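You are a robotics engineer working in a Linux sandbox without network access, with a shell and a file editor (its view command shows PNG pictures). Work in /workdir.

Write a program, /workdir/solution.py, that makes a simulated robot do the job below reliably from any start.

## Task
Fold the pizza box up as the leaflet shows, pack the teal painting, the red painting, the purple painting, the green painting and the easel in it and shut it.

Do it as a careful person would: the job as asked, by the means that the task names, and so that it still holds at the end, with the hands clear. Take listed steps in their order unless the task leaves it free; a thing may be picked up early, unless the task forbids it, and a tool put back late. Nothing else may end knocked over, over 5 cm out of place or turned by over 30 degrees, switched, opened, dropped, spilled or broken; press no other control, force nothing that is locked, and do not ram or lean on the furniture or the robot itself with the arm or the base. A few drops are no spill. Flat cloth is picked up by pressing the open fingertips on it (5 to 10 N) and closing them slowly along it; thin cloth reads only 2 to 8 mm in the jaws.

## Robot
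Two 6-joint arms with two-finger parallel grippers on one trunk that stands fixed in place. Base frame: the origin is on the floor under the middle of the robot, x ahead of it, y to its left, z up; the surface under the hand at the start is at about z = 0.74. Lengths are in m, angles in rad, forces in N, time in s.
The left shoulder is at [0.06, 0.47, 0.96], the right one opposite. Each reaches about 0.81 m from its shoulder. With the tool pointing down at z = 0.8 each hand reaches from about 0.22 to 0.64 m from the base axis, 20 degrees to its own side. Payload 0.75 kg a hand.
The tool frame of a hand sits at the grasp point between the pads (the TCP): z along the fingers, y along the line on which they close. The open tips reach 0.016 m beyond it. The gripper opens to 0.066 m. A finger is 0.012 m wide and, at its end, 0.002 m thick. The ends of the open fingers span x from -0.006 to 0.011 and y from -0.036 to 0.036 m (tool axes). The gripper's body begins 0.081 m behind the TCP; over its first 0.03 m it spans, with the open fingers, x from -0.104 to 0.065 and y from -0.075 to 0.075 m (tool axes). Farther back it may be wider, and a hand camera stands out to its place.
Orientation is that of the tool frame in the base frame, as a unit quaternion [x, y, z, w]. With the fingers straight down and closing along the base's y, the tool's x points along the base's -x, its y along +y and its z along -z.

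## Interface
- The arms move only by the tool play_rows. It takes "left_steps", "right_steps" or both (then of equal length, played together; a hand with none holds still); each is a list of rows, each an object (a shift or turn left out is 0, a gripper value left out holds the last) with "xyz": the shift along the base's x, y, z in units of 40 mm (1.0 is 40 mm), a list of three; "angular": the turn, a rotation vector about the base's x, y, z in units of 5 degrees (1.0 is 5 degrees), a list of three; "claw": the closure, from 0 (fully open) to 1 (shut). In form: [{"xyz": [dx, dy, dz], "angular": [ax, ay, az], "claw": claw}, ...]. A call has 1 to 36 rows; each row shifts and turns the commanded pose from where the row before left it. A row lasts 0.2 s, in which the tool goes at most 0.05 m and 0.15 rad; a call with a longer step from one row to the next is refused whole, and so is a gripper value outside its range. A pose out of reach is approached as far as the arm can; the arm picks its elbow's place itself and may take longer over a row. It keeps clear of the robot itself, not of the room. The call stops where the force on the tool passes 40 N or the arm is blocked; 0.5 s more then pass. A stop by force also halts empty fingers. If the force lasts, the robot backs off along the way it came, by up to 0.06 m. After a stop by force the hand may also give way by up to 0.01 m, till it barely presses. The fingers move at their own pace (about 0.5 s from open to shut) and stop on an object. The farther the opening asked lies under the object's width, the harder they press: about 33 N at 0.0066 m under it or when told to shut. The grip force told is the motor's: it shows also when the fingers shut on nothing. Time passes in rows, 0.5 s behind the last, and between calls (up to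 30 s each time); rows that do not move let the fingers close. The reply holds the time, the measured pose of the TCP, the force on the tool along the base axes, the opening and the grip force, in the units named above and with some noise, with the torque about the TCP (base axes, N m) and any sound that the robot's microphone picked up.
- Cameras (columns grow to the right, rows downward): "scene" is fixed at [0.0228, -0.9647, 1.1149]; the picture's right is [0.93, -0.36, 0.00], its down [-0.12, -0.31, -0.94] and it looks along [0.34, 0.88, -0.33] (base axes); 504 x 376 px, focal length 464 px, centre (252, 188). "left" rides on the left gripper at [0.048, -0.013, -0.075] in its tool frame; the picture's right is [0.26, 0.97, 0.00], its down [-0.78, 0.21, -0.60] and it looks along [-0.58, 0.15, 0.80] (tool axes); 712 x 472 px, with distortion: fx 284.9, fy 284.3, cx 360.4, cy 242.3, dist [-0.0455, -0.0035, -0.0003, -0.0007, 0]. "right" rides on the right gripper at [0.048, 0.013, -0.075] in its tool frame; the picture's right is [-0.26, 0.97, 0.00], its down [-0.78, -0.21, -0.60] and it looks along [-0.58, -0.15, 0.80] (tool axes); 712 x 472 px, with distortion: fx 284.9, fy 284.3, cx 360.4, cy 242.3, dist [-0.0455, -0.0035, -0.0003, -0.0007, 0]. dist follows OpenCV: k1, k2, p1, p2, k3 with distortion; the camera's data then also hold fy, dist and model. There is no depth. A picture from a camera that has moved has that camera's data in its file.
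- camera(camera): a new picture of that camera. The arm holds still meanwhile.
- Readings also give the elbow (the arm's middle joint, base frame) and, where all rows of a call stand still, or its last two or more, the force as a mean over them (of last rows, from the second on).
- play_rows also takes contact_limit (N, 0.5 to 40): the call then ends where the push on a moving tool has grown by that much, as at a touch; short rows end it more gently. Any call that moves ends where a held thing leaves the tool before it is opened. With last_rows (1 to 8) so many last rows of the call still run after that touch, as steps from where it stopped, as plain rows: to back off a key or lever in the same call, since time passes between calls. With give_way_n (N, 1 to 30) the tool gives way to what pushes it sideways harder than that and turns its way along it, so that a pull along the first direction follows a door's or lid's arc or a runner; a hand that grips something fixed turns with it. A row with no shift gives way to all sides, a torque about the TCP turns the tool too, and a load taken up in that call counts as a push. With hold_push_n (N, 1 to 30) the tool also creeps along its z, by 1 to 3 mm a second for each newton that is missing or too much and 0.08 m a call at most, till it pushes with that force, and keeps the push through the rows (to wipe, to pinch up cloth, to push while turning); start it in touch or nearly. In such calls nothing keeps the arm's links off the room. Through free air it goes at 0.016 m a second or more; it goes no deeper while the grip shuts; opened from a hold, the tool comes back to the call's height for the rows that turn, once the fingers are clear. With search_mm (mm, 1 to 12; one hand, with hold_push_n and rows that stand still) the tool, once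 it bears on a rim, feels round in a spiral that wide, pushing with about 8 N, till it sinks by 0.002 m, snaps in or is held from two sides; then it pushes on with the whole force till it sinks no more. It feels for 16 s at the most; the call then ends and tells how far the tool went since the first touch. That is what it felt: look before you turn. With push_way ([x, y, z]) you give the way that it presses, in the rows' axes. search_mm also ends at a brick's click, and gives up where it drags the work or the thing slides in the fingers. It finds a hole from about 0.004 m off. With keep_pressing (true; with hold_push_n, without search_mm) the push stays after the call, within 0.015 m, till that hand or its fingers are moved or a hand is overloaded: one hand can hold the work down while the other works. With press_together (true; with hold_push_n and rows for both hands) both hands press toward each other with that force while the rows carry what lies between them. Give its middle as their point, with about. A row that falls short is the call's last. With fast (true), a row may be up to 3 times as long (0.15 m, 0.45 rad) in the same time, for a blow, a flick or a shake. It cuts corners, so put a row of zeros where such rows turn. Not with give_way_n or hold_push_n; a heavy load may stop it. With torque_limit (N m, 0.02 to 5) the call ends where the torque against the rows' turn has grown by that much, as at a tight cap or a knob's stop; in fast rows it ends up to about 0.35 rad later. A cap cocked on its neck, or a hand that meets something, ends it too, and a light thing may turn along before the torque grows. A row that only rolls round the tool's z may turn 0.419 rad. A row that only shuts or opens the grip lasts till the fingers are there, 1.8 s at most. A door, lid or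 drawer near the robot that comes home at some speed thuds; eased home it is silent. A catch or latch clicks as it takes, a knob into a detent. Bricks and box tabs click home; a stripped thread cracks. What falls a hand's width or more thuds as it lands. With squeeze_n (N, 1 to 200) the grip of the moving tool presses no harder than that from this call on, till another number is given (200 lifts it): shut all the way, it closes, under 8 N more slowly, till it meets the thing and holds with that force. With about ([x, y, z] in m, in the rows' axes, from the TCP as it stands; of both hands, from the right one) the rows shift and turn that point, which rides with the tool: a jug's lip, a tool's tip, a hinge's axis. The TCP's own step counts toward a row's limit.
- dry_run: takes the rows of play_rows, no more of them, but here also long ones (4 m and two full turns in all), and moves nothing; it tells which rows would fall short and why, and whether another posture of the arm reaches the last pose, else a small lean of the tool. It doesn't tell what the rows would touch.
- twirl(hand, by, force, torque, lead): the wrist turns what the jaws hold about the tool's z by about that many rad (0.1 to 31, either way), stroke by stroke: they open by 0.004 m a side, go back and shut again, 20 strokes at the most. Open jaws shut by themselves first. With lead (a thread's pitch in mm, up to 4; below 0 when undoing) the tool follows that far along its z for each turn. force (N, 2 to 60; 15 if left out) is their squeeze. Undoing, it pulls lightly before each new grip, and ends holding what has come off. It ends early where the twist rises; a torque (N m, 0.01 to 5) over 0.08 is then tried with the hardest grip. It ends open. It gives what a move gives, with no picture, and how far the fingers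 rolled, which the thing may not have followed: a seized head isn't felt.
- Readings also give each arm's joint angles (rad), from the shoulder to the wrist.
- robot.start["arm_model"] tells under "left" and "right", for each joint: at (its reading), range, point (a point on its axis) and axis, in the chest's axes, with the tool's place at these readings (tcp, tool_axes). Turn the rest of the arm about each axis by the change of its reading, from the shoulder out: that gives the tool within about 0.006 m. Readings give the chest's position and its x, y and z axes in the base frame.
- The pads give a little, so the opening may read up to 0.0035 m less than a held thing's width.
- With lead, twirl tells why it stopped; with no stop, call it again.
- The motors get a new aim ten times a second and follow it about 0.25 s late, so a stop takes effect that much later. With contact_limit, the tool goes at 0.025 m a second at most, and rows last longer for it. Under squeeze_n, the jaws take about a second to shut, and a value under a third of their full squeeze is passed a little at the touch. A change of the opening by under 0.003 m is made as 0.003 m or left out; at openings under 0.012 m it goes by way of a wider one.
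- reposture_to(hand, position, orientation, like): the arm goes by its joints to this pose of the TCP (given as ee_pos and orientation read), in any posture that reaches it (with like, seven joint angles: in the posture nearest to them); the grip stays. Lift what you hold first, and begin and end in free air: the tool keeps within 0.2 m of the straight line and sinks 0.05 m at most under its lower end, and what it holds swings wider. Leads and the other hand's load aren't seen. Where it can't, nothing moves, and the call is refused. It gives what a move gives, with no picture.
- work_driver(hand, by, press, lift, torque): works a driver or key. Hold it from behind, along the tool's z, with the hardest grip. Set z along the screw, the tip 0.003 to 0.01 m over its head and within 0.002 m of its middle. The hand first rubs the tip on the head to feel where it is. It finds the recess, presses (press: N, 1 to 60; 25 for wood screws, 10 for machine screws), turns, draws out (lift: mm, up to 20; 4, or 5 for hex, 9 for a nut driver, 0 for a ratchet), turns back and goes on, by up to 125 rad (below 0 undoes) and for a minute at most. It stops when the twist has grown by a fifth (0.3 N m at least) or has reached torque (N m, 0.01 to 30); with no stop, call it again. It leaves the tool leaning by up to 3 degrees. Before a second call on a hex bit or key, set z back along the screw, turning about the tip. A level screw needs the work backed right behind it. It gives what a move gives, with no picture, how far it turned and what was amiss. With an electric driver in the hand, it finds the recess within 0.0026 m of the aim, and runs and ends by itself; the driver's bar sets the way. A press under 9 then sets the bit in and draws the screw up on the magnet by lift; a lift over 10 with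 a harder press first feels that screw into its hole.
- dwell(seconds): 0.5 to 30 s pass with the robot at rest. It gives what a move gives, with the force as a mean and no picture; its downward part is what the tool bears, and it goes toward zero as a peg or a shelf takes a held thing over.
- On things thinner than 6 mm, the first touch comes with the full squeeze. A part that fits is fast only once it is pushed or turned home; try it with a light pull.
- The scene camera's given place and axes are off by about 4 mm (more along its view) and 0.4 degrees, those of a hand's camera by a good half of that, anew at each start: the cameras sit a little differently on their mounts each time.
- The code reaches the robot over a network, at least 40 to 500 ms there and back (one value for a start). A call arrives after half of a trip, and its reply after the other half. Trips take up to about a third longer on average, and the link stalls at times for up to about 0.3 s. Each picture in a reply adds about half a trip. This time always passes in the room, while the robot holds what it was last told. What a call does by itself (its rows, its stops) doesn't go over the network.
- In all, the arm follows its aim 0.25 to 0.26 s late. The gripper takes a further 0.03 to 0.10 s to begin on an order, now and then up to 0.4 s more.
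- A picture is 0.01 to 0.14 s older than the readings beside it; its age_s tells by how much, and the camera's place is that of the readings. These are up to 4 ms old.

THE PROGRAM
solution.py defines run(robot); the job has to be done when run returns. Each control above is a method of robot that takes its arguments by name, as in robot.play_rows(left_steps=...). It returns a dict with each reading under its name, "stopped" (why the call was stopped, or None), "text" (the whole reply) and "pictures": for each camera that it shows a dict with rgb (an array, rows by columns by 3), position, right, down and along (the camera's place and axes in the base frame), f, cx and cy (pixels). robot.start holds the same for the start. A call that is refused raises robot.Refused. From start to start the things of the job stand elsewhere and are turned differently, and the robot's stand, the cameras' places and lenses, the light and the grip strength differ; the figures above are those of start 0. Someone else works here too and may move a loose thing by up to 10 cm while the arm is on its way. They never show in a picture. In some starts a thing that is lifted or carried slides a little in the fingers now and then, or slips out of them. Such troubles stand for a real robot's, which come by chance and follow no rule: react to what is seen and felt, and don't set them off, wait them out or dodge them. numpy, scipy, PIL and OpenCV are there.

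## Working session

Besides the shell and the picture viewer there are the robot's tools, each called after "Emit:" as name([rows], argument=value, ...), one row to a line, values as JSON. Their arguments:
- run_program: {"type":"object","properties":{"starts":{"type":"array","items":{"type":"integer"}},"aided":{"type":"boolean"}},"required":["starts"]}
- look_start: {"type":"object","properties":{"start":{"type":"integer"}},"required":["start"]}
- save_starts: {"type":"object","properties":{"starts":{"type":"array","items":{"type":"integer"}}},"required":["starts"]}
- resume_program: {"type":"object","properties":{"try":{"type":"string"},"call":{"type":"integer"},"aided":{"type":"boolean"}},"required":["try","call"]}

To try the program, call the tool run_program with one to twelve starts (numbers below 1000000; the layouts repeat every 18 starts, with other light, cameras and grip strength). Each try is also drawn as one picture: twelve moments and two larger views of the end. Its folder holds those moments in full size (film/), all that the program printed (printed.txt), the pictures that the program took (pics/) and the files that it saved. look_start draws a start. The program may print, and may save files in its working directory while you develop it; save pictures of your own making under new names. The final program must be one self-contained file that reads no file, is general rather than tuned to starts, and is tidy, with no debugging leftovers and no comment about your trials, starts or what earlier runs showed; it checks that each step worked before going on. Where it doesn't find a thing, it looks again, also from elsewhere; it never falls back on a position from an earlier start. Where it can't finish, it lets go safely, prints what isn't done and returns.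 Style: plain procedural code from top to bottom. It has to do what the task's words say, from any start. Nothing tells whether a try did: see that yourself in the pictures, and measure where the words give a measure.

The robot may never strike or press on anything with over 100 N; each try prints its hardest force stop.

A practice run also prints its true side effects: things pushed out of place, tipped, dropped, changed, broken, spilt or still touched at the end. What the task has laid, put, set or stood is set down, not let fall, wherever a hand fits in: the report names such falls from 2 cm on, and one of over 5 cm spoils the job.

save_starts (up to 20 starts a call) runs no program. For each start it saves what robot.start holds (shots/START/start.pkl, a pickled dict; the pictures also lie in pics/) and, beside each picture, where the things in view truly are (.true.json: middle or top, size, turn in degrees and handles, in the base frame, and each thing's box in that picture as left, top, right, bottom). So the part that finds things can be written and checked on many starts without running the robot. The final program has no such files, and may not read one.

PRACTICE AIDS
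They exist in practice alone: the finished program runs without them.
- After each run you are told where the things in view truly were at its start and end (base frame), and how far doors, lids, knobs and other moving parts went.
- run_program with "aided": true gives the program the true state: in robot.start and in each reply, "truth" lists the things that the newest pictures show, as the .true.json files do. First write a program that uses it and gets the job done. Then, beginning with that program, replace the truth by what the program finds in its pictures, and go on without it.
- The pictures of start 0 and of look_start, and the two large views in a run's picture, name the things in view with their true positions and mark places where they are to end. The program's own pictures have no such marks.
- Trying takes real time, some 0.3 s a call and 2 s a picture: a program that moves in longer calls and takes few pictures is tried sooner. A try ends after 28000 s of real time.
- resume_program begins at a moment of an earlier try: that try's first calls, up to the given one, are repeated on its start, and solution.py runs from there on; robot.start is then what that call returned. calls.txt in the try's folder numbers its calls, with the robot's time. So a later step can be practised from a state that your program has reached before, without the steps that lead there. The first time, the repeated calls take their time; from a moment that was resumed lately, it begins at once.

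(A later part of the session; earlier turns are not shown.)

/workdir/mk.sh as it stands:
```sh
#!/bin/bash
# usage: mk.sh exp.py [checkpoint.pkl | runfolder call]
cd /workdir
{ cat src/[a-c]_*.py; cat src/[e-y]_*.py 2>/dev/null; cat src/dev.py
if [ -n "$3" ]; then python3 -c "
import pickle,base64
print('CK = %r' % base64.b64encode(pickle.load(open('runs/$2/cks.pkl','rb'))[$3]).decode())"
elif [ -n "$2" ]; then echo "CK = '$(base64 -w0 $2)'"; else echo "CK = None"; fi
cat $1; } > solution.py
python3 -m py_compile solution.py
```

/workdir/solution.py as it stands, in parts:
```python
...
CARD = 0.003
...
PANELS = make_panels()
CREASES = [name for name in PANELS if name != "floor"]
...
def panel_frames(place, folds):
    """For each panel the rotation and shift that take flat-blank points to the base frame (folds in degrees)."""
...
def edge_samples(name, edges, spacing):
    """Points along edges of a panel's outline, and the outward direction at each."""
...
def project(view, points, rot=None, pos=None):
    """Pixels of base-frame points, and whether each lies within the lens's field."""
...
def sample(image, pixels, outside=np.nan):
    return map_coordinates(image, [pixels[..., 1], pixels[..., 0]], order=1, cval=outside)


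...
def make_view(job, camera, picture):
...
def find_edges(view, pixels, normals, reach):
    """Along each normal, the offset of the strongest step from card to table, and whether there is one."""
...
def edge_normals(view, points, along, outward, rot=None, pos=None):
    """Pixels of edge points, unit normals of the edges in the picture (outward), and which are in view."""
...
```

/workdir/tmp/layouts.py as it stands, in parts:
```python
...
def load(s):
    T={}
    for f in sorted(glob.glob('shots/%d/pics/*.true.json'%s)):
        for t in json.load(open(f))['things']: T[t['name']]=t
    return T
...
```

Emit:
resume_program(try="070_start16", call=644, aided=true)

```text
start 16: the program ran to its end; ended at 1946 s after 33 calls; force stops 0; side effects: none; picture: runs/076_start16/film.png
truly, at the start (base frame, m): pizza box middle [0.383, -0.211, 0.741], turned -171.0 degrees; teal painting middle [0.462, 0.14, 0.757], turned -74.0 degrees; pizza box inside top [0.384, -0.213, 0.743], turned -171.0 degrees; red painting middle [0.487, 0.054, 0.757], turned -73.0 degrees; purple painting middle [0.553, 0.167, 0.757], turned -75.0 degrees; green painting middle [0.579, 0.081, 0.757], turned -72.0 degrees; easel middle [0.657, 0.151, 0.758], turned -74.0 degrees; pizza box front wall middle [0.366, -0.097, 0.741], turned to -0.0 degrees (shut 90.0, open 0.0); pizza box wall top middle [0.362, -0.07, 0.741], turned to -0.0 degrees (shut 90.0, open 0.0); pizza box left side middle [0.503, -0.193, 0.741], turned to 0.0 degrees (shut 90.0, open 0.0); pizza box right side middle [0.264, -0.23, 0.741], turned to 0.0 degrees (shut 90.0, open 0.0); pizza box inner wall middle [0.358, -0.043, 0.741], turned to 0.0 degrees (shut 90.0, open 0.0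); pizza box back wall middle [0.401, -0.326, 0.741], turned to -0.0 degrees (shut 90.0, open 0.0); pizza box left front ear middle [0.485, -0.077, 0.741], turned to -0.0 degrees (shut 90.0, open 0.0); pizza box right front ear middle [0.246, -0.114, 0.741], turned to -0.0 degrees (shut 90.0, open 0.0); pizza box left back ear middle [0.52, -0.307, 0.741], turned to 0.0 degrees (shut 90.0, open 0.0)
truly, at the end (base frame, m): pizza box middle [0.309, -0.041, 0.741], turned -137.0 degrees; teal painting middle [0.448, 0.183, 0.757], turned -83.0 degrees; pizza box inside top [0.311, -0.042, 0.743], turned -137.0 degrees; red painting middle [0.459, 0.094, 0.757], turned -82.0 degrees; purple painting middle [0.543, 0.194, 0.757], turned -85.0 degrees; green painting middle [0.554, 0.105, 0.757], turned -81.0 degrees; easel middle [0.642, 0.161, 0.758], turned -83.0 degrees; pizza box wall top middle [0.249, 0.023, 0.79], turned to 90.4 degrees (shut 90.0, open 0.0); pizza box lid middle [0.448, -0.188, 0.819], turned to 4.2 degrees (shut 90.0, open 0.0); pizza box inner wall middle [0.251, 0.021, 0.766], turned to 88.8 degrees (shut 90.0, open 0.0); pizza box front wall middle [0.247, 0.026, 0.766], turned to 89.4 degrees (shut 90.0, open 0.0); pizza box right lid wing middle [0.376, -0.244, 0.836], turned to 94.8 degrees (shut 90.0, open 0.0); pizza box back wall middle [0.386, -0.123, 0.754], turned to 32.3 degrees (shut 90.0, open 0.0); pizza box left lid wing middle [0.508, -0.12, 0.836], turned to 92.9 degrees (shut 90.0, open 0.0); pizza box right back ear middle [0.321, -0.155, 0.766], turned to 84.1 degrees (shut 90.0, open 0.0); pizza box left back ear middle [0.423, -0.06, 0.766], turned to 84.1 degrees (shut 90.0, open 0.0)
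truly, parts that move: pizza box front wall turns from 90 (shut) to 0 (open) degrees: -0 at the start, -0 to 90.5 on the way, 89.4 at the end; pizza box wall top turns from 90 (shut) to 0 (open) degrees: -0 at the start, -0 to 90.4 on the way, 90.4 at the end; pizza box left side turns from 90 (shut) to 0 (open) degrees: 0 at the start, 0 to 89.3 on the way, 89.3 at the end; pizza box right side turns from 90 (shut) to 0 (open) degrees: 0 at the start, 0 to 89.3 on the way, 89.3 at the end; pizza box inner wall turns from 90 (shut) to 0 (open) degrees: 0 at the start, 0 to 90 on the way, 88.8 at the end; pizza box back wall turns from 90 (shut) to 0 (open) degrees: -0 at the start, -0 to 90.5 on the way, 32.3 at the end; pizza box left front ear turns from 90 (shut) to 0 (open) degrees: -0 at the start, -0 to -0 on the way, -0 at the end; pizza box right front ear turns from 90 (shut) to 0 (open) degrees: -0 at the start, -0 to -0 on the way, -0 at the end
  TXT 646 right hand out of reach, approached as far as the arm can: row 29 (row 29: the arm would meet the other arm; short by 0.004 m and 0.017 rad)
  TXT 647 right hand out of reach, approached as far as the arm can: row 1 (row 1: the arm would meet the other arm; short by 0.013 m and 0.017 rad)
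  TXT 648 right hand out of reach, approached as far as the arm can: row 1 (row 1: the arm would meet the other arm; short by 0.026 m and 0.017 rad)
CHECKPOINT far call 651 t 1870 309 -47 y41 t0 | be87,87 w93,95,45 L62,9
left (1, 30) -0.30896406397326936
654 anchor [-3 85 52.2][-3 85 52.2] op0 gf26 F[-1 -0 20] 309 -47 y41 t0 | be87,87 w93,95,46 L62,9
push (-1, 0) 0.5
  TXT 660 left hand out of reach, approached as far as the arm can: row 6 (row 6: the arm would meet the robot's body; short by 0.005 m and 0.0 rad)
663 ready b34 a39 f46 rho-23 gap-353.8 c [ 86.1 144.3] e [-270.3  178.1] B [-90.   32.3] FL [6.2 2. ] FR [0.3 1.8] box [-0.3  0.8] t 0
664 155/48 b34 a39 f46 rho-51 gap-348.3 c [ 82.8 115.9] e [-270.6  177.8] B [-89.3  33.4] FL [-0.6  3.6] FR [0.3 2.5] box [-0.3  0.7] t 0
665 158/82 b34 a39 f46 rho-72 gap-342.1 c [78.3 94.7] e [-270.6  177.8] B [-84.6  35. ] FL [5.  4.1] FR [-0.2 -0.7] box [-0.3  0.7] t 0
666 160/96 b34 a39 f46 rho-72 gap-340.9 c [77.2 94.4] e [-270.6  177.8] B [-82.9  35.8] FL [4.2 2.9] FR [-0.4 -0.8] box [-0.3  0.7] t 0
667 162/102 b34 a39 f46 rho-78 gap-339.2 c [76.  88.3] e [-270.6  177.8] B [-82.8  36. ] FL [-1.4  3.9] FR [-0.5 -0.1] box [-0.3  0.7] t 0
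668 167/102 b34 a39 f46 rho-94 gap-341.8 c [79.9 72.3] e [-270.6  177.8] B [-82.7  36.2] FL [-1.5  3.1] FR [ 0.4 -1.1] box [-0.3  0.7] t 0
669 172/101 b34 a39 f46 rho-113 gap-344.2 c [84.  53.5] e [-270.6  177.8] B [-82.6  36.6] FL [2.9 4.7] FR [-0.3 -0.3] box [-0.3  0.7] t 0
670 173/100 b34 a39 f46 rho-115 gap-344.0 c [83.9 51.8] e [-270.6  177.8] B [-82.2  36.7] FL [4.  5.3] FR [0.9 0.3] box [-0.2  0.3] t 0
671 let go b33 a38 f46 rho-116 gap-349.2 c [88.5 54.5] e [-273.5  174.9] B [-93.2  35.1] FL [-0.4 -6.2] FR [0.1 2.5] box [-0.   6.5] t 0
673 pressed b33 a37 f46 rho-124 gap-326.9 c [66.9 45.3] e [-274.7  173.7] B [-93.4  34.7] FL [ 4.5 14.9] FR [-0.   1.6] box [2.5 3.6] t 0
676 off b32 a36 f46 rho-30 gap-340.5 c [ 68.1 143. ] e [-277.1  171.1] B [-123.4  115.6] FL [-0.9 -5.2] FR [-0.7 -5.5] box [2.9 3.1] t 0
677 end [-9 -123 115.6][-8 -76 160.5] op66 gf0 F[2 -1 -6] 309 -41 y43 t0 | be84,84 w93,95,46 L32,4
```

```bash
cd /workdir/tmp; cat > t4.py <<'EOF'
import pickle,glob,cv2,numpy as np
out=[]
for f in sorted(glob.glob('/workdir/runs/*/views.pkl')):
    try: V=pickle.load(open(f,'rb'))
    except Exception as e: continue
    T=[v for v in V if isinstance(v,dict) and 'true' in v]
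    if T: print(f.split('/')[-2],len(T),[ (v['call'],{k:round(a) for k,a in v['true'][1].items() if abs(a)>1}) for v in T[-1:]]); out+=T
sel=out[::max(len(out)//12,1)][:12]
ims=[cv2.resize(v['rgb'],(474,314))[...,::-1] for v in sel]
cv2.imwrite('a.png',np.vstack([np.hstack(ims[i:i+3]) for i in range(0,12,3)]))
EOF
python3 t4.py | cut -c1-260
```

```text
024_start5 9 [(75, {'near side': 76, 'near front ear': -1, 'near back ear': -1})]
025_start5 3 [(37, {})]
026_start5 5 [(72, {})]
027_start5 5 [(56, {})]
028_start5 5 [(48, {})]
029_start5 4 [(56, {})]
030_start5 5 [(56, {'far side': 17, 'near side': 10, 'near back ear': 1})]
031_start5 5 [(45, {'near side': 1})]
032_start5 3 [(47, {'far side': 4})]
033_start5 4 [(51, {'near side': 28})]
034_start5 2 [(35, {})]
035_start5 2 [(42, {})]
036_start5 2 [(42, {})]
037_start5 11 [(102, {'near side': 88, 'near front ear': -31, 'near back ear': -31})]
038_start16 9 [(118, {'far side': 74, 'far front ear': -1, 'far back ear': -1})]
039_start16 7 [(103, {'far side': 68})]
040_start16 2 [(52, {'far side': 1})]
041_start16 14 [(169, {'far side': 74, 'far front ear': -1, 'far back ear': -1})]
042_start16 3 [(176, {'far side': 74, 'far front ear': -1, 'far back ear': -1})]
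043_start16 3 [(172, {'far side': 74, 'far front ear': -1, 'far back ear': -1, 'near side': 5})]
044_start16 3 [(177, {'far side': 74, 'far front ear': -1, 'far back ear': -1, 'near side': 7})]
045_start16 6 [(215, {'far side': 73, 'far front ear': -1, 'far back ear': -1, 'near side': 24})]
046_start16 8 [(217, {'far side': 73, 'far front ear': -1, 'far back ear': -1, 'near side': 75})]
047_start16 4 [(253, {'far side': 73, 'far front ear': 73, 'far back ear': 73, 'near side': 74, 'near front ear': 66, 'near back ear': 73})]
048_start16 7 [(327, {'top': 7, 'inner': 47, 'far side': 73, 'far front ear': 72, 'far back ear': 73, 'near side': 74, 'near front ear': 66, 'near back ear': 73})]
049_start16 1 [(285, {'top': 5, 'inner': 12, 'far side': 73, 'far front ear': 72, 'far back ear': 73, 'near side': 74, 'near front ear': 66, 'near back ear': 73})]
050_start16 6 [(267, {'far side': 80, 'far front ear': -1, 'far back ear': -1, 'near side': 77})]
051_start16 5 [(314, {'far side': 82, 'far front ear': 83, 'far back ear': 83, 'near side': 81, 'near front ear': -4, 'near back ear': 84})]
053_start16 3 [(366, {'top': 16, 'far side': 82, 'far front ear': 83, 'far back ear': 83, 'near side': 81, 'near front ear': 83, 'near back ear': 83})]
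057_start16 3 [(451, {'front': 89, 'top': 89, 'inner': 90, 'far side': 89, 'far front ear': 90, 'far back ear': 82, 'near side': 89, 'near front ear': 90, 'near back ear': 83})]
058_start16 3 [(446, {'front': 89, 'top': 89, 'inner': 90, 'far side': 89, 'far front ear': 90, 'far back ear': 82, 'near side': 89, 'near front ear': 90, 'near back ear': 83})]
059_start16 2 [(440, {'front': 89, 'top': 89, 'inner': 90, 'far side': 89, 'far front ear': 90, 'far back ear': 82, 'far wing': 11, 'near side': 89, 'near front ear': 90, 'near back ear': 83})]
060_start16 6 [(484, {'front': 89, 'top': 89, 'inner': 90, 'far side': 89, 'far front ear': 90, 'far back ear': 82, 'far wing': 82, 'near side': 89, 'near front ear': 90, 'near back ear': 83})]
061_start16 10 [(609, {'front': 89, 'top': 89, 'inner': 90, 'flap': 81, 'far side': 89, 'far front ear': 90, 'far back ear': 82, 'far wing': 81, 'near side': 89, 'near front ear': 90, 'near back ear': 83, 'near wing': 77})]
063_start16 1 [(615, {'front': 89, 'top': 89, 'inner': 90, 'flap': 81, 'far side': 89, 'far front ear': 90, 'far back ear': 82, 'far wing': 81, 'near side': 89, 'near front ear': 90, 'near back ear': 83, 'near wing': 77})]
065_start16 1 [(625, {'front': 89, 'top': 89, 'inner': 90, 'flap': 99, 'far side': 89, 'far front ear': 90, 'far back ear': 82, 'far wing': 81, 'near side': 89, 'near front ear': 90, 'near back ear': 83, 'near wing': 77})]
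070_start16 4 [(624, {'front': 89, 'top': 89, 'inner': 90, 'flap': 54, 'far side': 89, 'far front ear': 90, 'far back ear': 82, 'far wing': 93, 'near side': 89, 'near front ear': 90, 'near back ear': 83, 'near wing': 95})]
```

View /workdir/tmp/a.png

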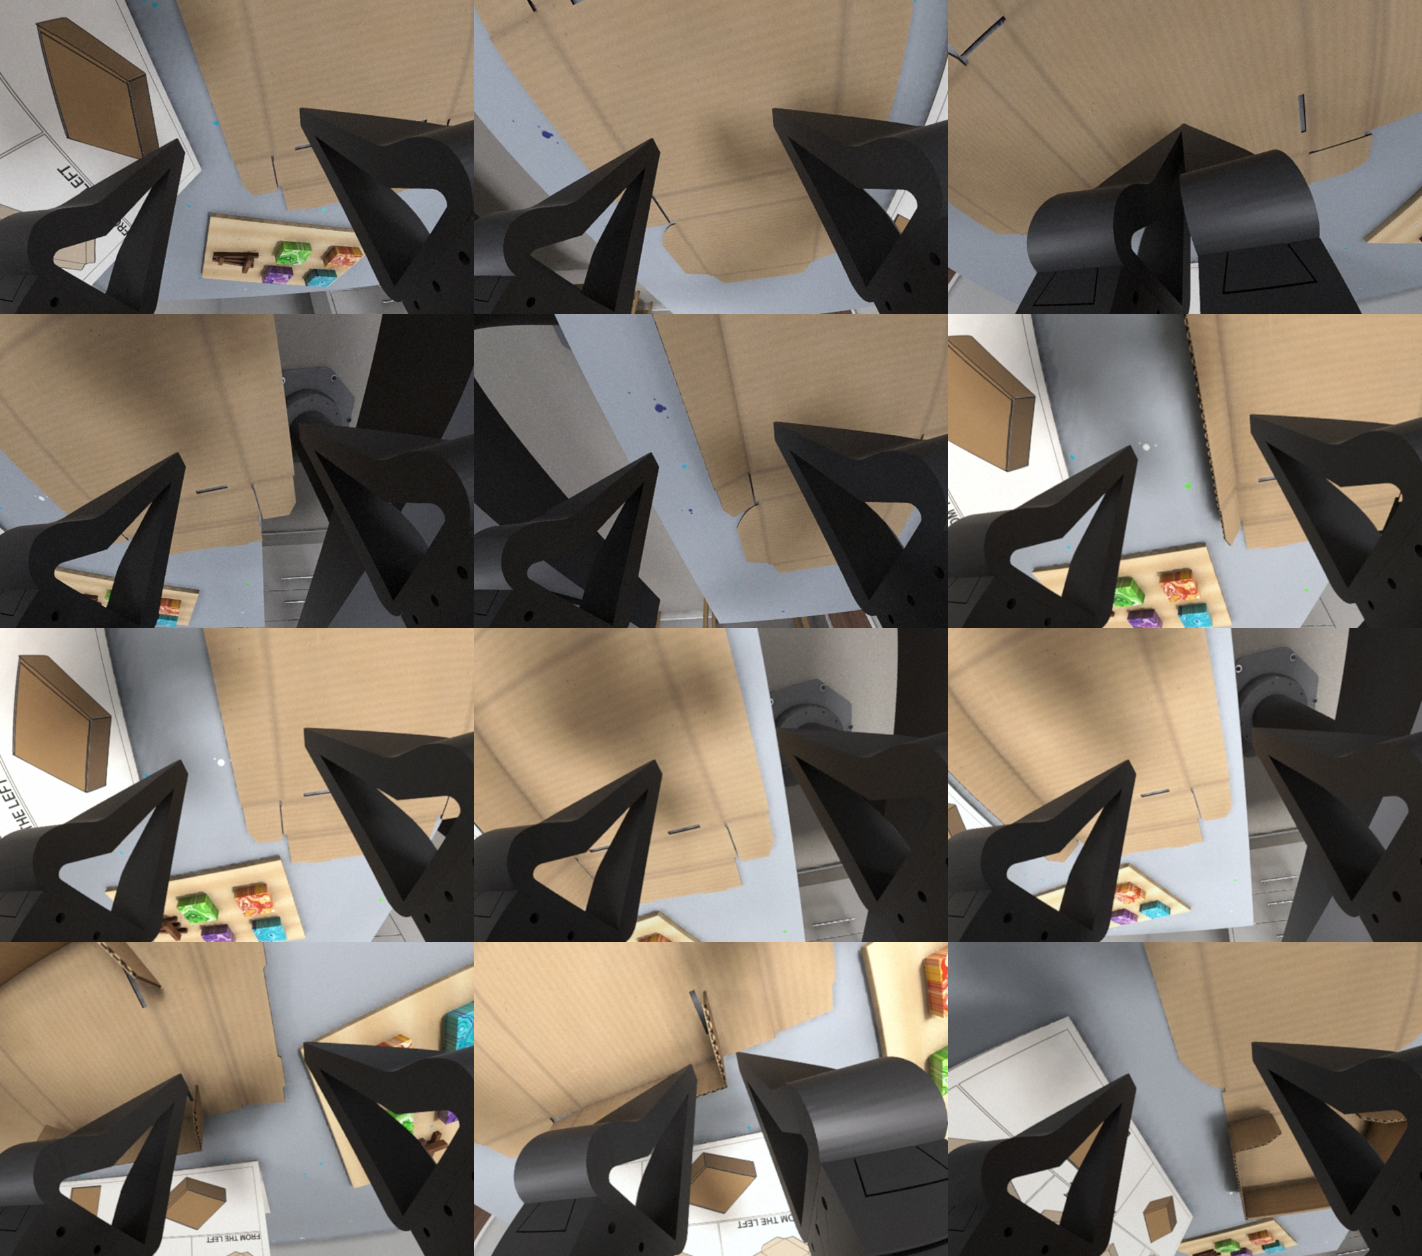

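```bash
cd /workdir; cat > src/b_track.py <<'EOF'


# ---------------------------------------------------------------- following the box as it is folded

def make_rim():
    """Samples of all panels' edges on both faces: panel number, point and direction in the flat blank."""
    parts = []
    for number, name in enumerate(PANELS):
        points, outward = edge_samples(name, range(len(PANELS[name].outline)), 0.005)
        parts += [np.c_[np.full(len(points), number), points, np.full(len(points), face), outward[:, ::-1] * [1, -1], 0 * points[:, 0]]
                  for face in (0, CARD)]
    rim = np.vstack(parts)
    return SimpleNamespace(panel=rim[:, 0].astype(int), local=rim[:, 1:4], along=rim[:, 4:])


def make_raster():
    """The flat blank in cells of half a millimetre, each holding its panel's number."""
    raster = np.full((1600, 1600), -1, np.int16)
    for number, panel in enumerate(PANELS.values()):
        cv2.fillPoly(raster, [np.round(panel.outline[:, ::-1] * 2000 + 800).astype(np.int32)], number)
    return raster


RIM, RASTER = make_rim(), make_raster()


def stacked_frames(place, folds):
    frames = panel_frames(place, folds)
    return np.array([frames[name][0] for name in PANELS]), np.array([frames[name][1] for name in PANELS])


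def rim_points(frames, chosen=slice(None)):
    panel = RIM.panel[chosen]
    return np.einsum("nij,nj->ni", frames[0][panel], RIM.local[chosen]) + frames[1][panel]


def meets_box(frames, origin, rays):
    hit = np.zeros(rays.shape[:-1], bool)
    for number, (rot, shift) in enumerate(zip(*frames)):
        start, ways = (origin - shift) @ rot, rays @ rot
        for face in (0, CARD):
            far = (face - start[2]) / np.where(np.abs(ways[..., 2]) < 1e-6, 1e-6, ways[..., 2])
            cells = np.clip((start[:2] + far[..., None] * ways[..., :2]) * 2000 + 800.5, 0, 1599).astype(int)
            hit |= (far > 0) & (RASTER[cells[..., 0], cells[..., 1]] == number)
    return hit


def silhouette(view, frames):
    """The rim samples that bound the box in a picture: their numbers, pixels and outward normals."""
    points = rim_points(frames)
    pixels, seen = project(view, points)
    chosen = np.flatnonzero(seen & (sample(view.hidden, pixels, 1) == 0))
    rays, along = points[chosen] - view.pos, np.einsum("nij,nj->ni", frames[0][RIM.panel[chosen]], RIM.along[chosen])
    rays /= np.linalg.norm(rays, axis=1)[:, None]
    aside = np.cross(rays, along)
    size = np.linalg.norm(aside, axis=1)
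    aside /= size[:, None] + 1e-9
    hit = meets_box(frames, view.pos, rays + np.array([-0.018, -0.003, 0.003, 0.018])[:, None, None] * aside)
    keep = (hit[0] == hit[1]) & (hit[1] != hit[2]) & (hit[2] == hit[3]) & (size > 0.3)
    outward = aside * np.where(hit[1], 1, -1)[:, None]
    return (chosen[keep], *edge_normals(view, points[chosen[keep]], along[keep], outward[keep])[:2])


def fit_box(views, place, folds, free, reaches):
    """Fits the box's place, and the folds named in free (with their spreads), to its outline in the pictures."""
    first, spread = np.r_[place, [folds[name] for name in free]], np.r_[0.03, 0.03, 0.15, list(free.values())]

    def state(x):
        x = first + x * spread
        return x[:3], {**folds, **dict(zip(free, x[3:]))}

    def misses(x):
        frames = stacked_frames(*state(x))
        return np.concatenate([((project(view, rim_points(frames, chosen))[0] - target) * normals).sum(axis=1)
                               for view, chosen, target, normals in edges] + [x * reach / 2])

    x = np.zeros(len(first))
    for reach in reaches:
        frames, edges, expected = stacked_frames(*state(x)), [], 0
        for view in views:
            chosen, pixels, normals = silhouette(view, frames)
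            offsets, found = find_edges(view, pixels, normals, reach)
            edges.append((view, chosen[found], (pixels + offsets[:, None] * normals)[found], normals[found]))
            expected += len(chosen)
        fit = least_squares(misses, x, loss="cauchy", f_scale=reach / 4, diff_step=1e-4, max_nfev=8)
        x = fit.x
    count = np.sum(np.abs(fit.fun[:-len(x)]) < 1.3)
    doubt = 3 * spread * np.sqrt(np.diag(np.linalg.inv(fit.jac.T @ fit.jac + 9 * np.eye(len(x)))))
    return SimpleNamespace(place=state(x)[0], folds=state(x)[1], count=count, share=count / max(expected, 1),
                           score=count - 0.6 * (expected - count), doubt=doubt)
EOF
sed -i 's/diff_step=1e-4, //' src/b_track.py
echo "def experiment(job): pass" > dev/none.py; ./mk.sh dev/none.py
cat > tmp/tr.py <<'EOF'
import sys,glob,time
sys.path.insert(0,'/workdir')
from solution import *
def as_view(d):
    job=SimpleNamespace(arms={})
    v=make_view(job,'x',dict(rgb=d['rgb'],f=d['lens'][0,0],fy=d['lens'][1,1],cx=d['lens'][0,2],cy=d['lens'][1,2],dist=d['dist'],position=d['pos'],right=d['rot'][:,0],down=d['rot'][:,1],along=d['rot'][:,2]))
    return v
def draw(v,place,folds):
    im=v.rgb[...,::-1].copy(); ch,px,n=silhouette(v,stacked_frames(place,folds)); off,found=find_edges(v,px,n,3)
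    for p,o,f in zip(px,off,found): cv2.circle(im,tuple(np.round(p).astype(int)),1,(0,255,0) if f and abs(o)<1.3 else (0,0,255),-1)
    return im
if __name__=='__main__':
  rng=np.random.default_rng(0); ims=[]
  for run in sys.argv[1:]:
    for d in pickle.load(open(glob.glob('/workdir/runs/%s*/views.pkl'%run)[0],'rb')):
        if 'true' not in d: continue
        v=as_view(d); tp,tf=d['true']; pf=d['folds']
        name=max(CREASES,key=lambda n:abs(tf[n]-pf[n]))
        if abs(tf[name]-pf[name])<1: name='far side'
        t0=time.time(); p0=tp+rng.normal(size=3)*[0.008,0.008,0.04]
        fits=[fit_box([v],p0,{**tf,name:a},{name:25},(32,16,8,4,3)) for a in (5,30,55,80)]
        f=max(fits,key=lambda f:f.score)
        print(run,d['call'],name,'%.0f -> %.0f'%(tf[name],f.folds[name]),'err',(f.place-tp)*[1e3,1e3,57.3],'doubt',f.doubt*[1e3,1e3,57.3,1],f.count,'%.2f'%f.share,[(round(g.folds[name]),round(g.score)) for g in fits],'%.1fs'%(time.time()-t0))
        ims.append(draw(v,f.place,f.folds))
  ims=ims[::max(len(ims)//6,1)][:6]
  cv2.imwrite('a.png',np.vstack([np.hstack(ims[i:i+2]) for i in range(0,len(ims)-1,2)]))
EOF
cd tmp; python3 tr.py 024 038 046 053 060 061 070
```

```text
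024 23 far side 0 -> -1 err [-0.   0.2 -0.1] doubt [0.7 1.2 0.3 3.6] 84 1.00 [(-1, 84), (-1, 84), (-1, 84), (92, -16)] 0.4s
024 31 far side 0 -> -1 err [-0.3  0.9 -0.1] doubt [0.7 1.1 0.3 3.1] 87 0.97 [(-1, 85), (-1, 85), (-1, 85), (95, -12)] 0.4s
024 33 far side 0 -> 5 err [ 0.  -0.6 -0.1] doubt [ 0.4  2.1  0.2 22.4] 144 0.94 [(5, 139), (30, 139), (55, 139), (80, 139)] 0.4s
024 41 near side 19 -> 21 err [-0.1  0.5 -0.1] doubt [0.7 2.3 0.2 4.6] 133 0.96 [(21, 129), (23, 118), (22, 118), (22, 118)] 0.4s
024 49 near side 31 -> 33 err [ 0.1 -0.1 -0.2] doubt [1.2 2.  0.3 3.6] 122 0.98 [(33, 121), (33, 121), (33, 121), (33, 121)] 0.5s
024 57 near side 49 -> 50 err [ 0.1  0.9 -0.1] doubt [1.5 2.2 0.3 2.5] 118 0.98 [(-35, 99), (50, 117), (50, 117), (50, 115)] 0.4s
024 65 near side 64 -> 67 err [-0.3  2.1 -0.1] doubt [2.  2.3 0.4 2.4] 110 0.96 [(-58, 100), (67, 107), (67, 105), (67, 105)] 0.4s
024 71 near side 76 -> 78 err [-0.9  3.   0.1] doubt [1.9 2.2 0.4 2.5] 97 0.84 [(-47, 81), (78, 86), (78, 86), (78, 86)] 0.4s
024 75 far side 0 -> 117 err [-5.1  8.1  0. ] doubt [0.8 1.8 0.2 1.3] 111 0.60 [(-3, 64), (-3, 64), (-3, 64), (117, 67)] 0.6s
038 40 far side 0 -> 1 err [-0.2 -0.6  0.1] doubt [0.7 0.8 0.3 4.2] 134 0.95 [(1, 130), (0, 106), (1, 130), (104, 2)] 0.3s
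038 52 far side 2 -> 3 err [ 0.3 -0.5  0.3] doubt [0.7 0.8 0.3 4.8] 127 0.93 [(3, 122), (3, 122), (3, 122), (104, -3)] 0.4s
038 63 far side 15 -> 13 err [ 0.9 -0.6  0.3] doubt [0.4 0.9 0.2 4.3] 123 0.96 [(13, 120), (14, 120), (14, 120), (103, 2)] 0.4s
038 72 far side 29 -> 29 err [ 0.4 -0.6  0.3] doubt [1.1 1.  0.3 2.9] 82 0.92 [(29, 78), (29, 78), (29, 78), (95, -6)] 0.3s
038 82 far side 33 -> 34 err [ 0.1 -0.5  0.3] doubt [1.5 1.  0.5 2.8] 70 0.89 [(34, 65), (34, 65), (34, 65), (87, -14)] 0.2s
038 93 far side 60 -> 61 err [-0.5 -0.7  0. ] doubt [4.5 1.1 1.4 2.7] 48 0.84 [(5, -31), (61, 41), (61, 43), (61, 42)] 0.4s
038 103 far side 68 -> 67 err [-3.1 -0.5 -0.7] doubt [4.6 1.2 1.5 2.7] 51 0.61 [(5, -23), (67, 32), (67, 32), (67, 32)] 0.4s
038 110 far side 74 -> 75 err [-0.3 -0.5 -0. ] doubt [3.3 1.  1.1 2.3] 46 0.84 [(6, -36), (23, -21), (55, -7), (75, 41)] 0.3s
038 118 far side 74 -> 75 err [-0.4 -0.4  0. ] doubt [2.  1.1 0.5 2. ] 37 0.71 [(5, -27), (114, -9), (75, 28), (75, 26)] 0.3s
046 148 far side 74 -> 71 err [-0.7 -0.8 -0.3] doubt [0.3 0.8 0.2 3.7] 170 0.98 [(71, 168), (50, 151), (71, 168), (71, 168)] 0.3s
046 160 near side 7 -> 6 err [-0.7 -0.5 -0.4] doubt [0.3 0.9 0.2 3.6] 154 0.92 [(6, 146), (6, 146), (89, 49), (89, 50)] 0.5s
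046 174 near side 17 -> 16 err [-0.4 -0.5 -0.2] doubt [0.5 0.8 0.2 3.4] 132 0.99 [(16, 131), (16, 121), (16, 124), (89, 48)] 0.5s
046 187 near side 27 -> 27 err [-0.4 -0.9 -0.3] doubt [0.7 0.8 0.2 2. ] 133 1.00 [(27, 133), (27, 133), (27, 133), (87, 50)] 0.2s
046 197 near side 43 -> 41 err [ 0.8 -0.4 -0.1] doubt [1.  0.8 0.3 1.9] 120 0.88 [(41, 110), (41, 109), (41, 110), (89, 43)] 0.2s
046 205 near side 58 -> 57 err [ 0.7 -0.5 -0. ] doubt [1.  0.9 0.3 1.4] 123 0.92 [(5, -64), (30, -47), (57, 116), (57, 116)] 0.4s
046 213 near side 75 -> 74 err [ 1.1 -0.3 -0.1] doubt [1.  0.9 0.3 1.2] 108 0.93 [(5, -27), (74, 103), (74, 102), (74, 101)] 0.3s
046 217 far side 73 -> 70 err [ 0.6 -0.6  0. ] doubt [0.4 1.1 0.3 3.5] 107 0.96 [(70, 103), (70, 104), (70, 104), (70, 103)] 0.4s
053 333 near front ear 83 -> 5 err [-0.7 -0.  -0.2] doubt [ 1.1  0.4  0.4 22.4] 80 0.99 [(5, 79), (30, 79), (55, 79), (80, 79)] 0.4s
053 350 top 9 -> 9 err [-1.1  0.  -0.3] doubt [1.2 0.4 0.4 3.4] 81 0.99 [(9, 80), (9, 80), (9, 80), (80, -44)] 0.3s
053 366 top 16 -> 15 err [-0.7 -0.3 -0.2] doubt [1.2 0.6 0.5 3.6] 55 1.00 [(15, 55), (15, 55), (15, 55), (16, 55)] 0.4s
060 423 far side 89 -> 90 err [-0.2 -0.9  0. ] doubt [0.6 1.1 0.2 1.9] 133 0.89 [(9, 26), (90, 123), (90, 123), (90, 123)] 0.6s
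060 442 far wing 14 -> 19 err [-0.2 -1.6  0.2] doubt [0.5 1.4 0.2 6.9] 130 0.92 [(19, 123), (19, 122), (19, 123), (28, 89)] 0.6s
060 458 far wing 35 -> 39 err [-0.3 -0.2  0.2] doubt [0.5 0.5 0.2 3.7] 128 0.95 [(39, 124), (39, 123), (39, 123), (39, 123)] 0.5s
060 470 far wing 56 -> 60 err [ 0.  -0.1  0.2] doubt [0.4 0.7 0.2 2.4] 134 0.91 [(60, 126), (60, 126), (60, 126), (60, 126)] 0.5s
060 482 far wing 82 -> 80 err [-0.1  0.7  0.5] doubt [ 0.5  1.   0.2 22.4] 121 0.68 [(5, 69), (30, 76), (55, 80), (80, 86)] 0.5s
060 484 far side 89 -> 91 err [ 1.   0.1 -0.3] doubt [0.4 0.8 0.1 2.2] 245 0.95 [(26, 194), (91, 237), (91, 237), (91, 236)] 0.6s
061 489 far side 89 -> 5 err [ 0.4  0.3 -0.1] doubt [ 1.9  0.8  0.4 22.4] 63 0.98 [(5, 62), (30, 62), (55, 62), (80, 62)] 0.3s
061 508 near wing 16 -> 17 err [ 0.8  0.1 -0. ] doubt [2.  1.5 0.4 7.5] 55 0.98 [(17, 54), (17, 54), (17, 54), (17, 54)] 0.3s
061 527 near wing 32 -> 34 err [ 1.7  0.1 -0.2] doubt [3.  1.2 0.5 3.6] 53 0.98 [(34, 52), (34, 52), (34, 52), (80, 4)] 0.3s
061 536 near wing 53 -> 55 err [ 1.3  0.4 -0.1] doubt [3.7 1.3 0.6 2.8] 55 1.00 [(55, 55), (55, 55), (55, 55), (80, 4)] 0.4s
061 546 near wing 77 -> 79 err [ 1.2  0.7 -0.1] doubt [4.2 1.2 0.7 2.2] 46 0.98 [(79, 45), (79, 44), (79, 44), (79, 44)] 0.3s
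061 548 far side 89 -> 5 err [-1.   0.6 -0. ] doubt [ 2.2  0.4  0.4 22.4] 51 0.96 [(5, 50), (30, 50), (55, 50), (80, 50)] 0.3s
061 567 flap 16 -> 17 err [-0.7  0.4  0. ] doubt [2.3 0.7 0.4 5.9] 48 0.98 [(17, 47), (18, 47), (18, 47), (80, -6)] 0.4s
061 586 flap 34 -> 35 err [-0.6  0.6 -0.1] doubt [2.6 1.5 0.4 4.4] 48 0.98 [(35, 47), (35, 47), (35, 47), (80, -9)] 0.3s
061 597 flap 54 -> 55 err [-1.1  0.4 -0. ] doubt [2.7 1.6 0.5 2.9] 48 1.00 [(55, 43), (55, 48), (55, 48), (55, 48)] 0.3s
061 609 flap 81 -> 82 err [-1.1  0.   0. ] doubt [13.6  5.7  2.8  3.2] 24 0.96 [(5, -9), (82, 23), (82, 23), (82, 23)] 0.2s
070 604 far side 89 -> 89 err [ 1.6  2.9 -0.3] doubt [1.3 2.  0.3 1.8] 86 0.72 [(5, 34), (30, 45), (55, 43), (89, 66)] 0.5s
070 606 far side 89 -> 91 err [ 0.7  0.4 -0.3] doubt [0.4 0.8 0.2 2.3] 169 0.73 [(28, 111), (91, 130), (60, 109), (91, 131)] 0.5s
070 614 near wing 95 -> 5 err [-3.1  2.   1.3] doubt [ 0.7  1.3  0.3 22.4] 93 0.60 [(5, 55), (30, 55), (55, 55), (80, 55)] 0.3s
070 624 far wing 93 -> 96 err [-1.1 -1.5  0.2] doubt [0.7 2.5 0.6 3. ] 67 0.92 [(-54, 51), (96, 58), (96, 63), (96, 63)] 0.3s
```

View /workdir/tmp/a.png

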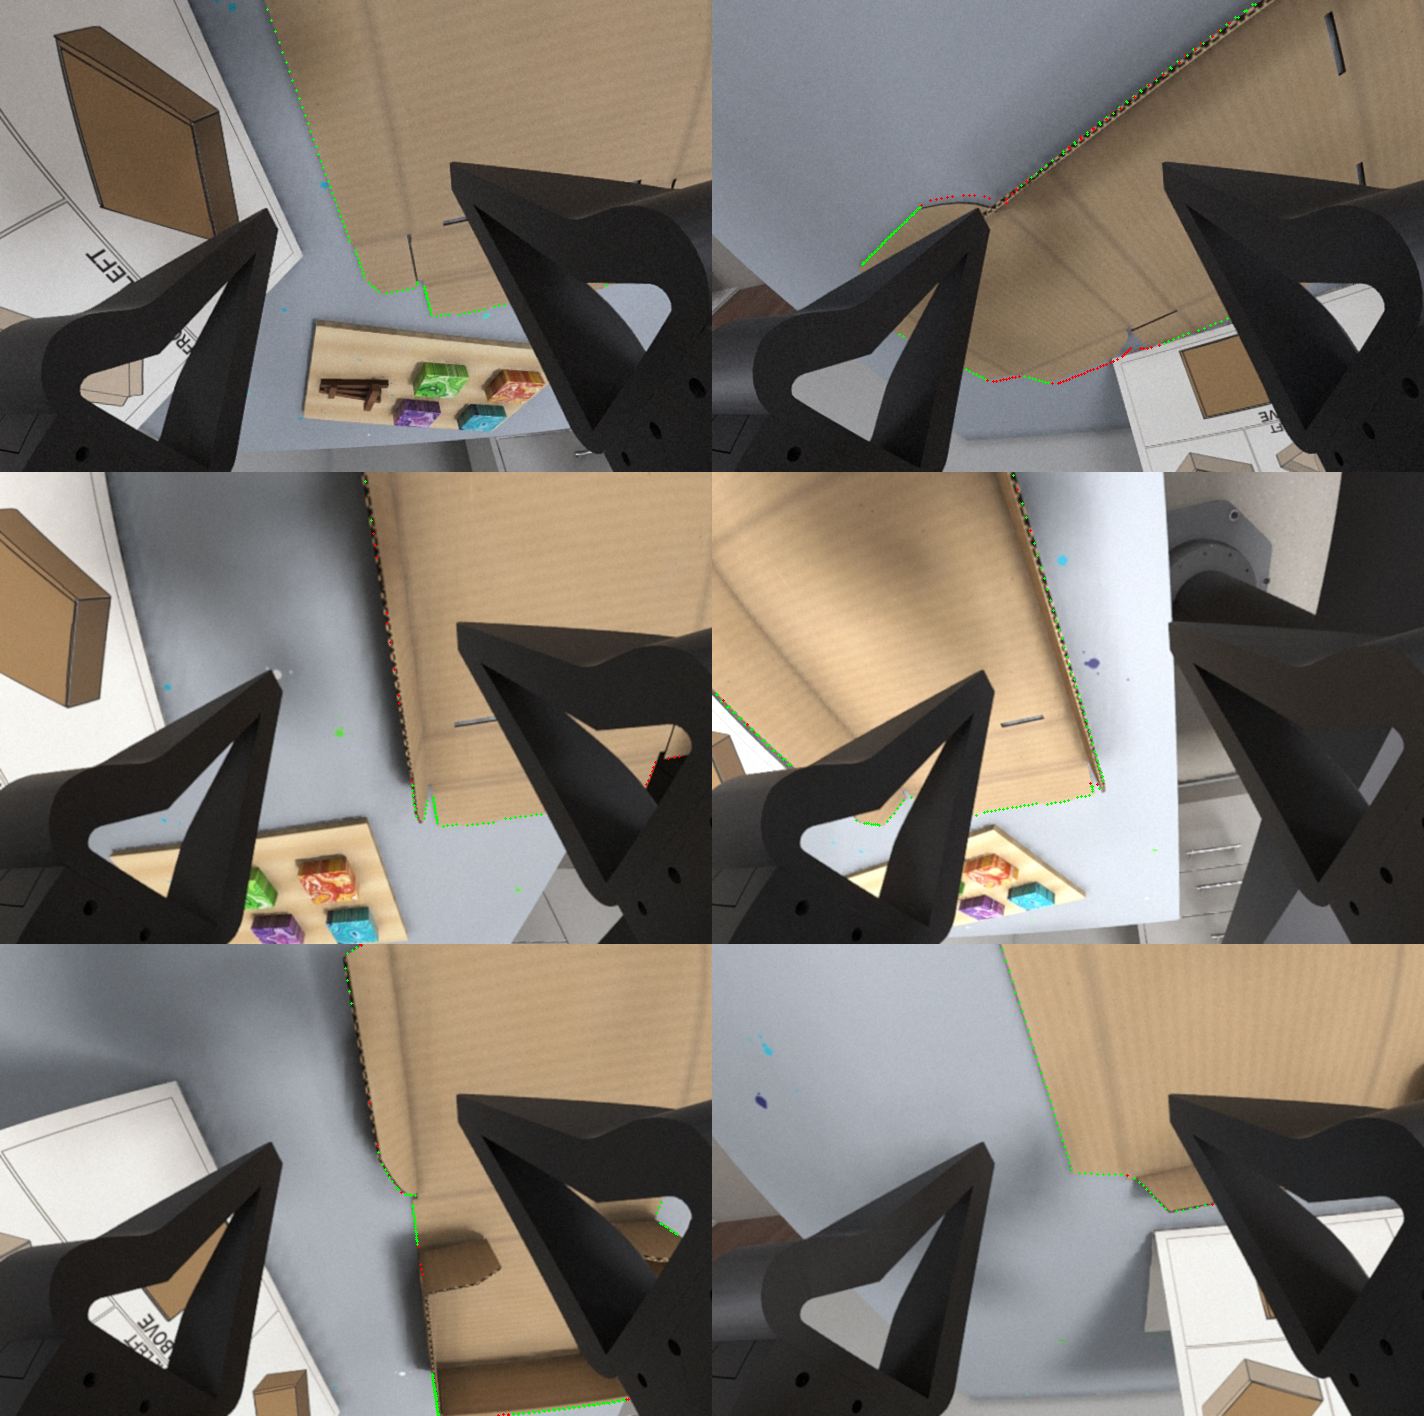

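```bash
cd /workdir; grep -l "fold_ear" dev/*.py; for f in $(grep -l "fold_ear" dev/*.py | tail -3) dev/x23.py; do echo "## $f"; cat $f; done; cut -c1-175 runs/053_start16/printed.txt | head -30; cut -c1-175 runs/054_start16/printed.txt | head -40
```

```text
dev/x17.py
dev/x19.py
dev/x23.py
## dev/x17.py
def experiment(job):
    DEV.max_stops=3
    raise_flap(job,'near side',0,75)
    checkpoint(job,'sides')
    hold_down(job,'left',in_box(job,-50,172,3),15)
    locate(job,'right')
    fold_ear(job,'far front ear',140)
## dev/x19.py
def experiment(job):
    DEV.max_stops=2
    job.place, job.folds = gauged(job)
    lift_off(job,'left')
    arm=job.arms['left']; tip=in_box(job,-50,172,3)
    move(job,'left',leaning(arm,tip+0.04*EZ,35),leaning(arm,tip+0.005*EZ,35),step=0.012)
    move(job,'left',leaning(arm,tip,35),leaning(arm,tip,35,force=-15*EZ),step=0.004,free=False); say2(job,'hold','left')
    for n in ('far front ear','far back ear','near back ear'):
        fold_ear(job,n,140)
        locate(job,'right')
    lift_off(job,'left'); tip=in_box(job,50,172,3)
    move(job,'left',leaning(arm,tip+0.06*EZ,35),leaning(arm,tip+0.005*EZ,35),step=0.012)
    move(job,'left',leaning(arm,tip,35),leaning(arm,tip,35,force=-15*EZ),step=0.004,free=False); say2(job,'hold','left')
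    fold_ear(job,'near front ear',140)
    lift_off(job,'left'); park(job,'left')
    swing(job,'right',viewpoint(in_box(job,0,40,0),0.28,90,10)); locate(job,'right')
    checkpoint(job,'ears')
## dev/x23.py
def experiment(job):
    DEV.max_stops=3
    lift_off(job,'left'); hold_down(job,'left',in_box(job,72,182,3),15,35,-72)
    fold_ear(job,'near front ear',145)
    lift_off(job,'left'); park(job,'left')
    name='top'; hold=flap_hold(job,name,0,40)
    for i in range(3):
        swing(job, "right", at(stance(job, name, 0, 0.012, hold), 0, JAW, height=0.09))
        locate(job, "right", name)
        angle=edge_of(job,name)[1]; print('angle %.1f'%angle)
        if angle < 3: pry_stroke(job, name, 0, hold, ((0.5, 8), (7, 10), (16, 10), (25, 9), (34, 8)))
        elif angle < 11: pry_stroke(job, name, 0, hold, ((2, 7), (11, 8), (21, 8), (32, 7)))
        else: break
    checkpoint(job,'pried')
## dev/x23.py
def experiment(job):
    DEV.max_stops=3
    lift_off(job,'left'); hold_down(job,'left',in_box(job,72,182,3),15,35,-72)
    fold_ear(job,'near front ear',145)
    lift_off(job,'left'); park(job,'left')
    name='top'; hold=flap_hold(job,name,0,40)
    for i in range(3):
        swing(job, "right", at(stance(job, name, 0, 0.012, hold), 0, JAW, height=0.09))
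        locate(job, "right", name)
        angle=edge_of(job,name)[1]; print('angle %.1f'%angle)
        if angle < 3: pry_stroke(job, name, 0, hold, ((0.5, 8), (7, 10), (16, 10), (25, 9), (34, 8)))
        elif angle < 11: pry_stroke(job, name, 0, hold, ((2, 7), (11, 8), (21, 8), (32, 7)))
        else: break
    checkpoint(job,'pried')
322 hold tilt 35 [76 175 7.5][76 175 7.5] op0 gf26 F[7 -9 16] 410 -239 y3 t0 | s82,81 fe83,-4 be83,83
325 pinch 1 0.19 [-93 117 32.3][-101 117 32.3] op8 gf0 F[1 1 -5] 410 -239 y3 t0 | s82,83 fe83,6 be83,83
327 turned [-80 62 33.0][-78 63 33.0] op2 gf33 F[5 7 0] 410 -238 y3 t0 | s82,90 fe83,145 be83,83 F-1,-0,0
329 off [-64 79 88.5][-67 103 88.4] op24 gf0 F[0 1 -6] 411 -239 y4 t0 | s82,81 fe83,83 be83,83
angle 0.2
338 down [1 132 3.1][1 197 -0.2] op66 gf0 F[6 4 9] 411 -238 y4 t0 | s82,81 fe83,83 be83,83
341 roll 0 [-1 136 2.5][0 191 2.4] op55 gf9 F[10 12 20] 411 -238 y4 t0 | s82,81 fe83,83 be83,83 F-0,2,2
342 roll 7 [-1 136 2.4][-0 190 8.3] op55 gf8 F[9 11 23] 411 -238 y4 t0 | s82,81 fe83,83 be83,83 F-0,5,5
343 roll 16 [-0 136 2.7][0 188 17.0] op54 gf9 F[9 11 24] 411 -238 y4 t0 | s82,81 fe83,83 be83,83 F-0,11,10
344 roll 25 [-0 136 2.8][-0 184 24.7] op53 gf7 F[10 10 22] 411 -238 y4 t0 | s82,81 fe83,83 be83,83 F-0,16,15
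345 roll 34 [-0 136 2.8][0 180 31.7] op53 gf5 F[2 3 26] 411 -238 y4 t0 | s82,81 fe83,83 be83,83 F-0,25,15
348 up [-2 132 44.6][-0 196 57.0] op66 gf0 F[7 5 -5] 410 -241 y4 t0 | s82,81 fe83,83 be83,83 F-0,9,1
angle 10.2
355 down [-0 130 3.1][-0 195 -0.3] op65 gf0 F[3 3 8] 410 -241 y4 t0 | s82,81 fe83,83 be83,83 F-0,9,1
358 roll 2 [-3 131 2.3][-3 190 3.9] op58 gf6 F[9 12 18] 410 -241 y4 t0 | s82,81 fe83,83 be83,83 F-0,12,3
359 roll 11 [-2 131 2.6][-2 188 12.6] op58 gf6 F[11 12 21] 410 -241 y4 t0 | s82,81 fe83,83 be83,83 F-0,18,8
360 roll 21 [-3 131 2.7][-2 184 22.2] op57 gf6 F[7 7 25] 410 -241 y4 t0 | s82,81 fe83,83 be83,83 F-0,25,13
361 roll 32 [-2 131 2.8][-2 178 31.2] op55 gf6 F[3 4 26] 410 -241 y4 t0 | s82,81 fe83,83 be83,83 F-0,37,14
364 up [-3 133 50.4][-3 198 62.5] op66 gf0 F[5 6 -5] 408 -246 y5 t0 | s82,81 fe83,83 be83,83 F-0,16,1
angle 16.4
CHECKPOINT pried call 366 t 1185 408 -246 y5 t0 | s82,81 fe83,83 be83,83 F-0,16,1
369 hold tilt 20 [-32 -29 3.3][-32 -29 3.3] op0 gf26 F[3 1 21] 408 -246 y5 t0 | s82,81 fe83,83 be83,83 F0,16,1
[190.9  15. ]
-0.08057211493906927 -0.08057211493906927
374 start [-62 202 5.9][-62 202 5.9] op0 gf26 F[2 -5 -6] 408 -246 y5 t0 | s82,81 fe83,83 be83,83 F0,16,1
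375 p [-60 183 34.3][-60 183 34.3] op0 gf26 F[0 3 -2] 409 -250 y4 t0 | s82,81 fe83,83 be83,83 F0,36,11
376 p [-59 165 57.1][-59 165 57.1] op0 gf26 F[-3 9 -1] 409 -250 y4 t0 | s82,81 fe83,83 be83,83 F17,39,11
377 p [-56 136 78.7][-56 136 78.7] op0 gf25 F[-5 13 2] 409 -250 y4 t0 | s82,81 fe83,83 be83,83 F43,37,10
378 p [-57 106 80.6][-57 106 80.6] op0 gf26 F[-4 14 2] 409 -250 y4 t0 | s82,80 fe83,84 be83,83 F67,33,8
379 p [-58 81 78.1][-58 81 78.1] op0 gf25 F[-5 16 3] 409 -250 y4 t0 | s81,80 fe83,89 be83,83 F86,32,7
380 p [-58 67 71.3][-58 67 71.3] op0 gf26 F[-5 14 7] 409 -250 y4 t0 | s81,80 fe83,102 be83,83 F92,43,9
381 p [-58 63 63.9][-58 63 63.9] op0 gf26 F[-7 18 13] 409 -250 y4 t0 | s81,81 fe83,106 be83,83 F93,56,14
382 p [-56 60 60.2][-56 60 60.2] op0 gf26 F[-3 9 21] 409 -250 y4 t0 | s82,82 fe83,107 be83,83 F92,53,31
383 anchor off [-57 60 58.7][-57 60 58.7] op0 gf25 F[-4 8 19] 409 -250 y4 t0 | s82,84 fe107,107 be83,83 F92,55,35
[(np.float64(0.04472465220880073), 1, 0), (np.float64(-0.06887494563265445), 1, -10), (np.float64(0.11306369267600203), 1, 10), (np.float64(-0.36603110748778783), -1, 0), (np.
385 above [39 55 54.4][42 112 51.5] op56 gf0 F[1 1 3] 409 -250 y4 t0 | s85,85 fe108,107 be83,83 F92,59,35
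386 215 [33 54 23.3][30 93 27.1] op39 gf2 F[8 9 2] 402 -235 y-4 t0 | s88,88 fe93,93 be82,83 F91,82,54
387 left off [33 54 22.9][30 93 26.8] op39 gf3 F[5 5 1] 400 -235 y-5 t0 | s89,89 fe93,93 be82,83 F90,83,53
388 235 [33 66 17.6][31 95 22.4] op29 gf2 F[1 1 5] 403 -243 y-4 t0 | s90,90 fe90,90 be82,83 F89,94,60
389 250 [33 69 17.7][31 93 21.7] op25 gf14 F[-9 -9 12] 404 -242 y-4 t0 | s90,90 fe91,91 be82,83 F90,94,63
390 262 [33 71 17.8][31 93 21.4] op22 gf19 F[-5 -6 15] 404 -242 y-4 t0 | s90,90 fe90,90 be82,83 F90,84,78
391 271 [32 82 17.6][32 93 19.6] op12 gf14 F[-4 -6 14] 405 -243 y-4 t0 | s89,89 fe90,90 be82,83 F90,69,110
392 shut [32 83 17.0][32 93 18.6] op10 gf31 F[-4 -5 14] 406 -243 y-3 t0 | s89,89 fe90,90 be82,83 F90,74,106
CHECKPOINT shut call 392 t 1244 406 -243 y-3 t0 | s89,89 fe90,90 be82,83 F90,74,106
```

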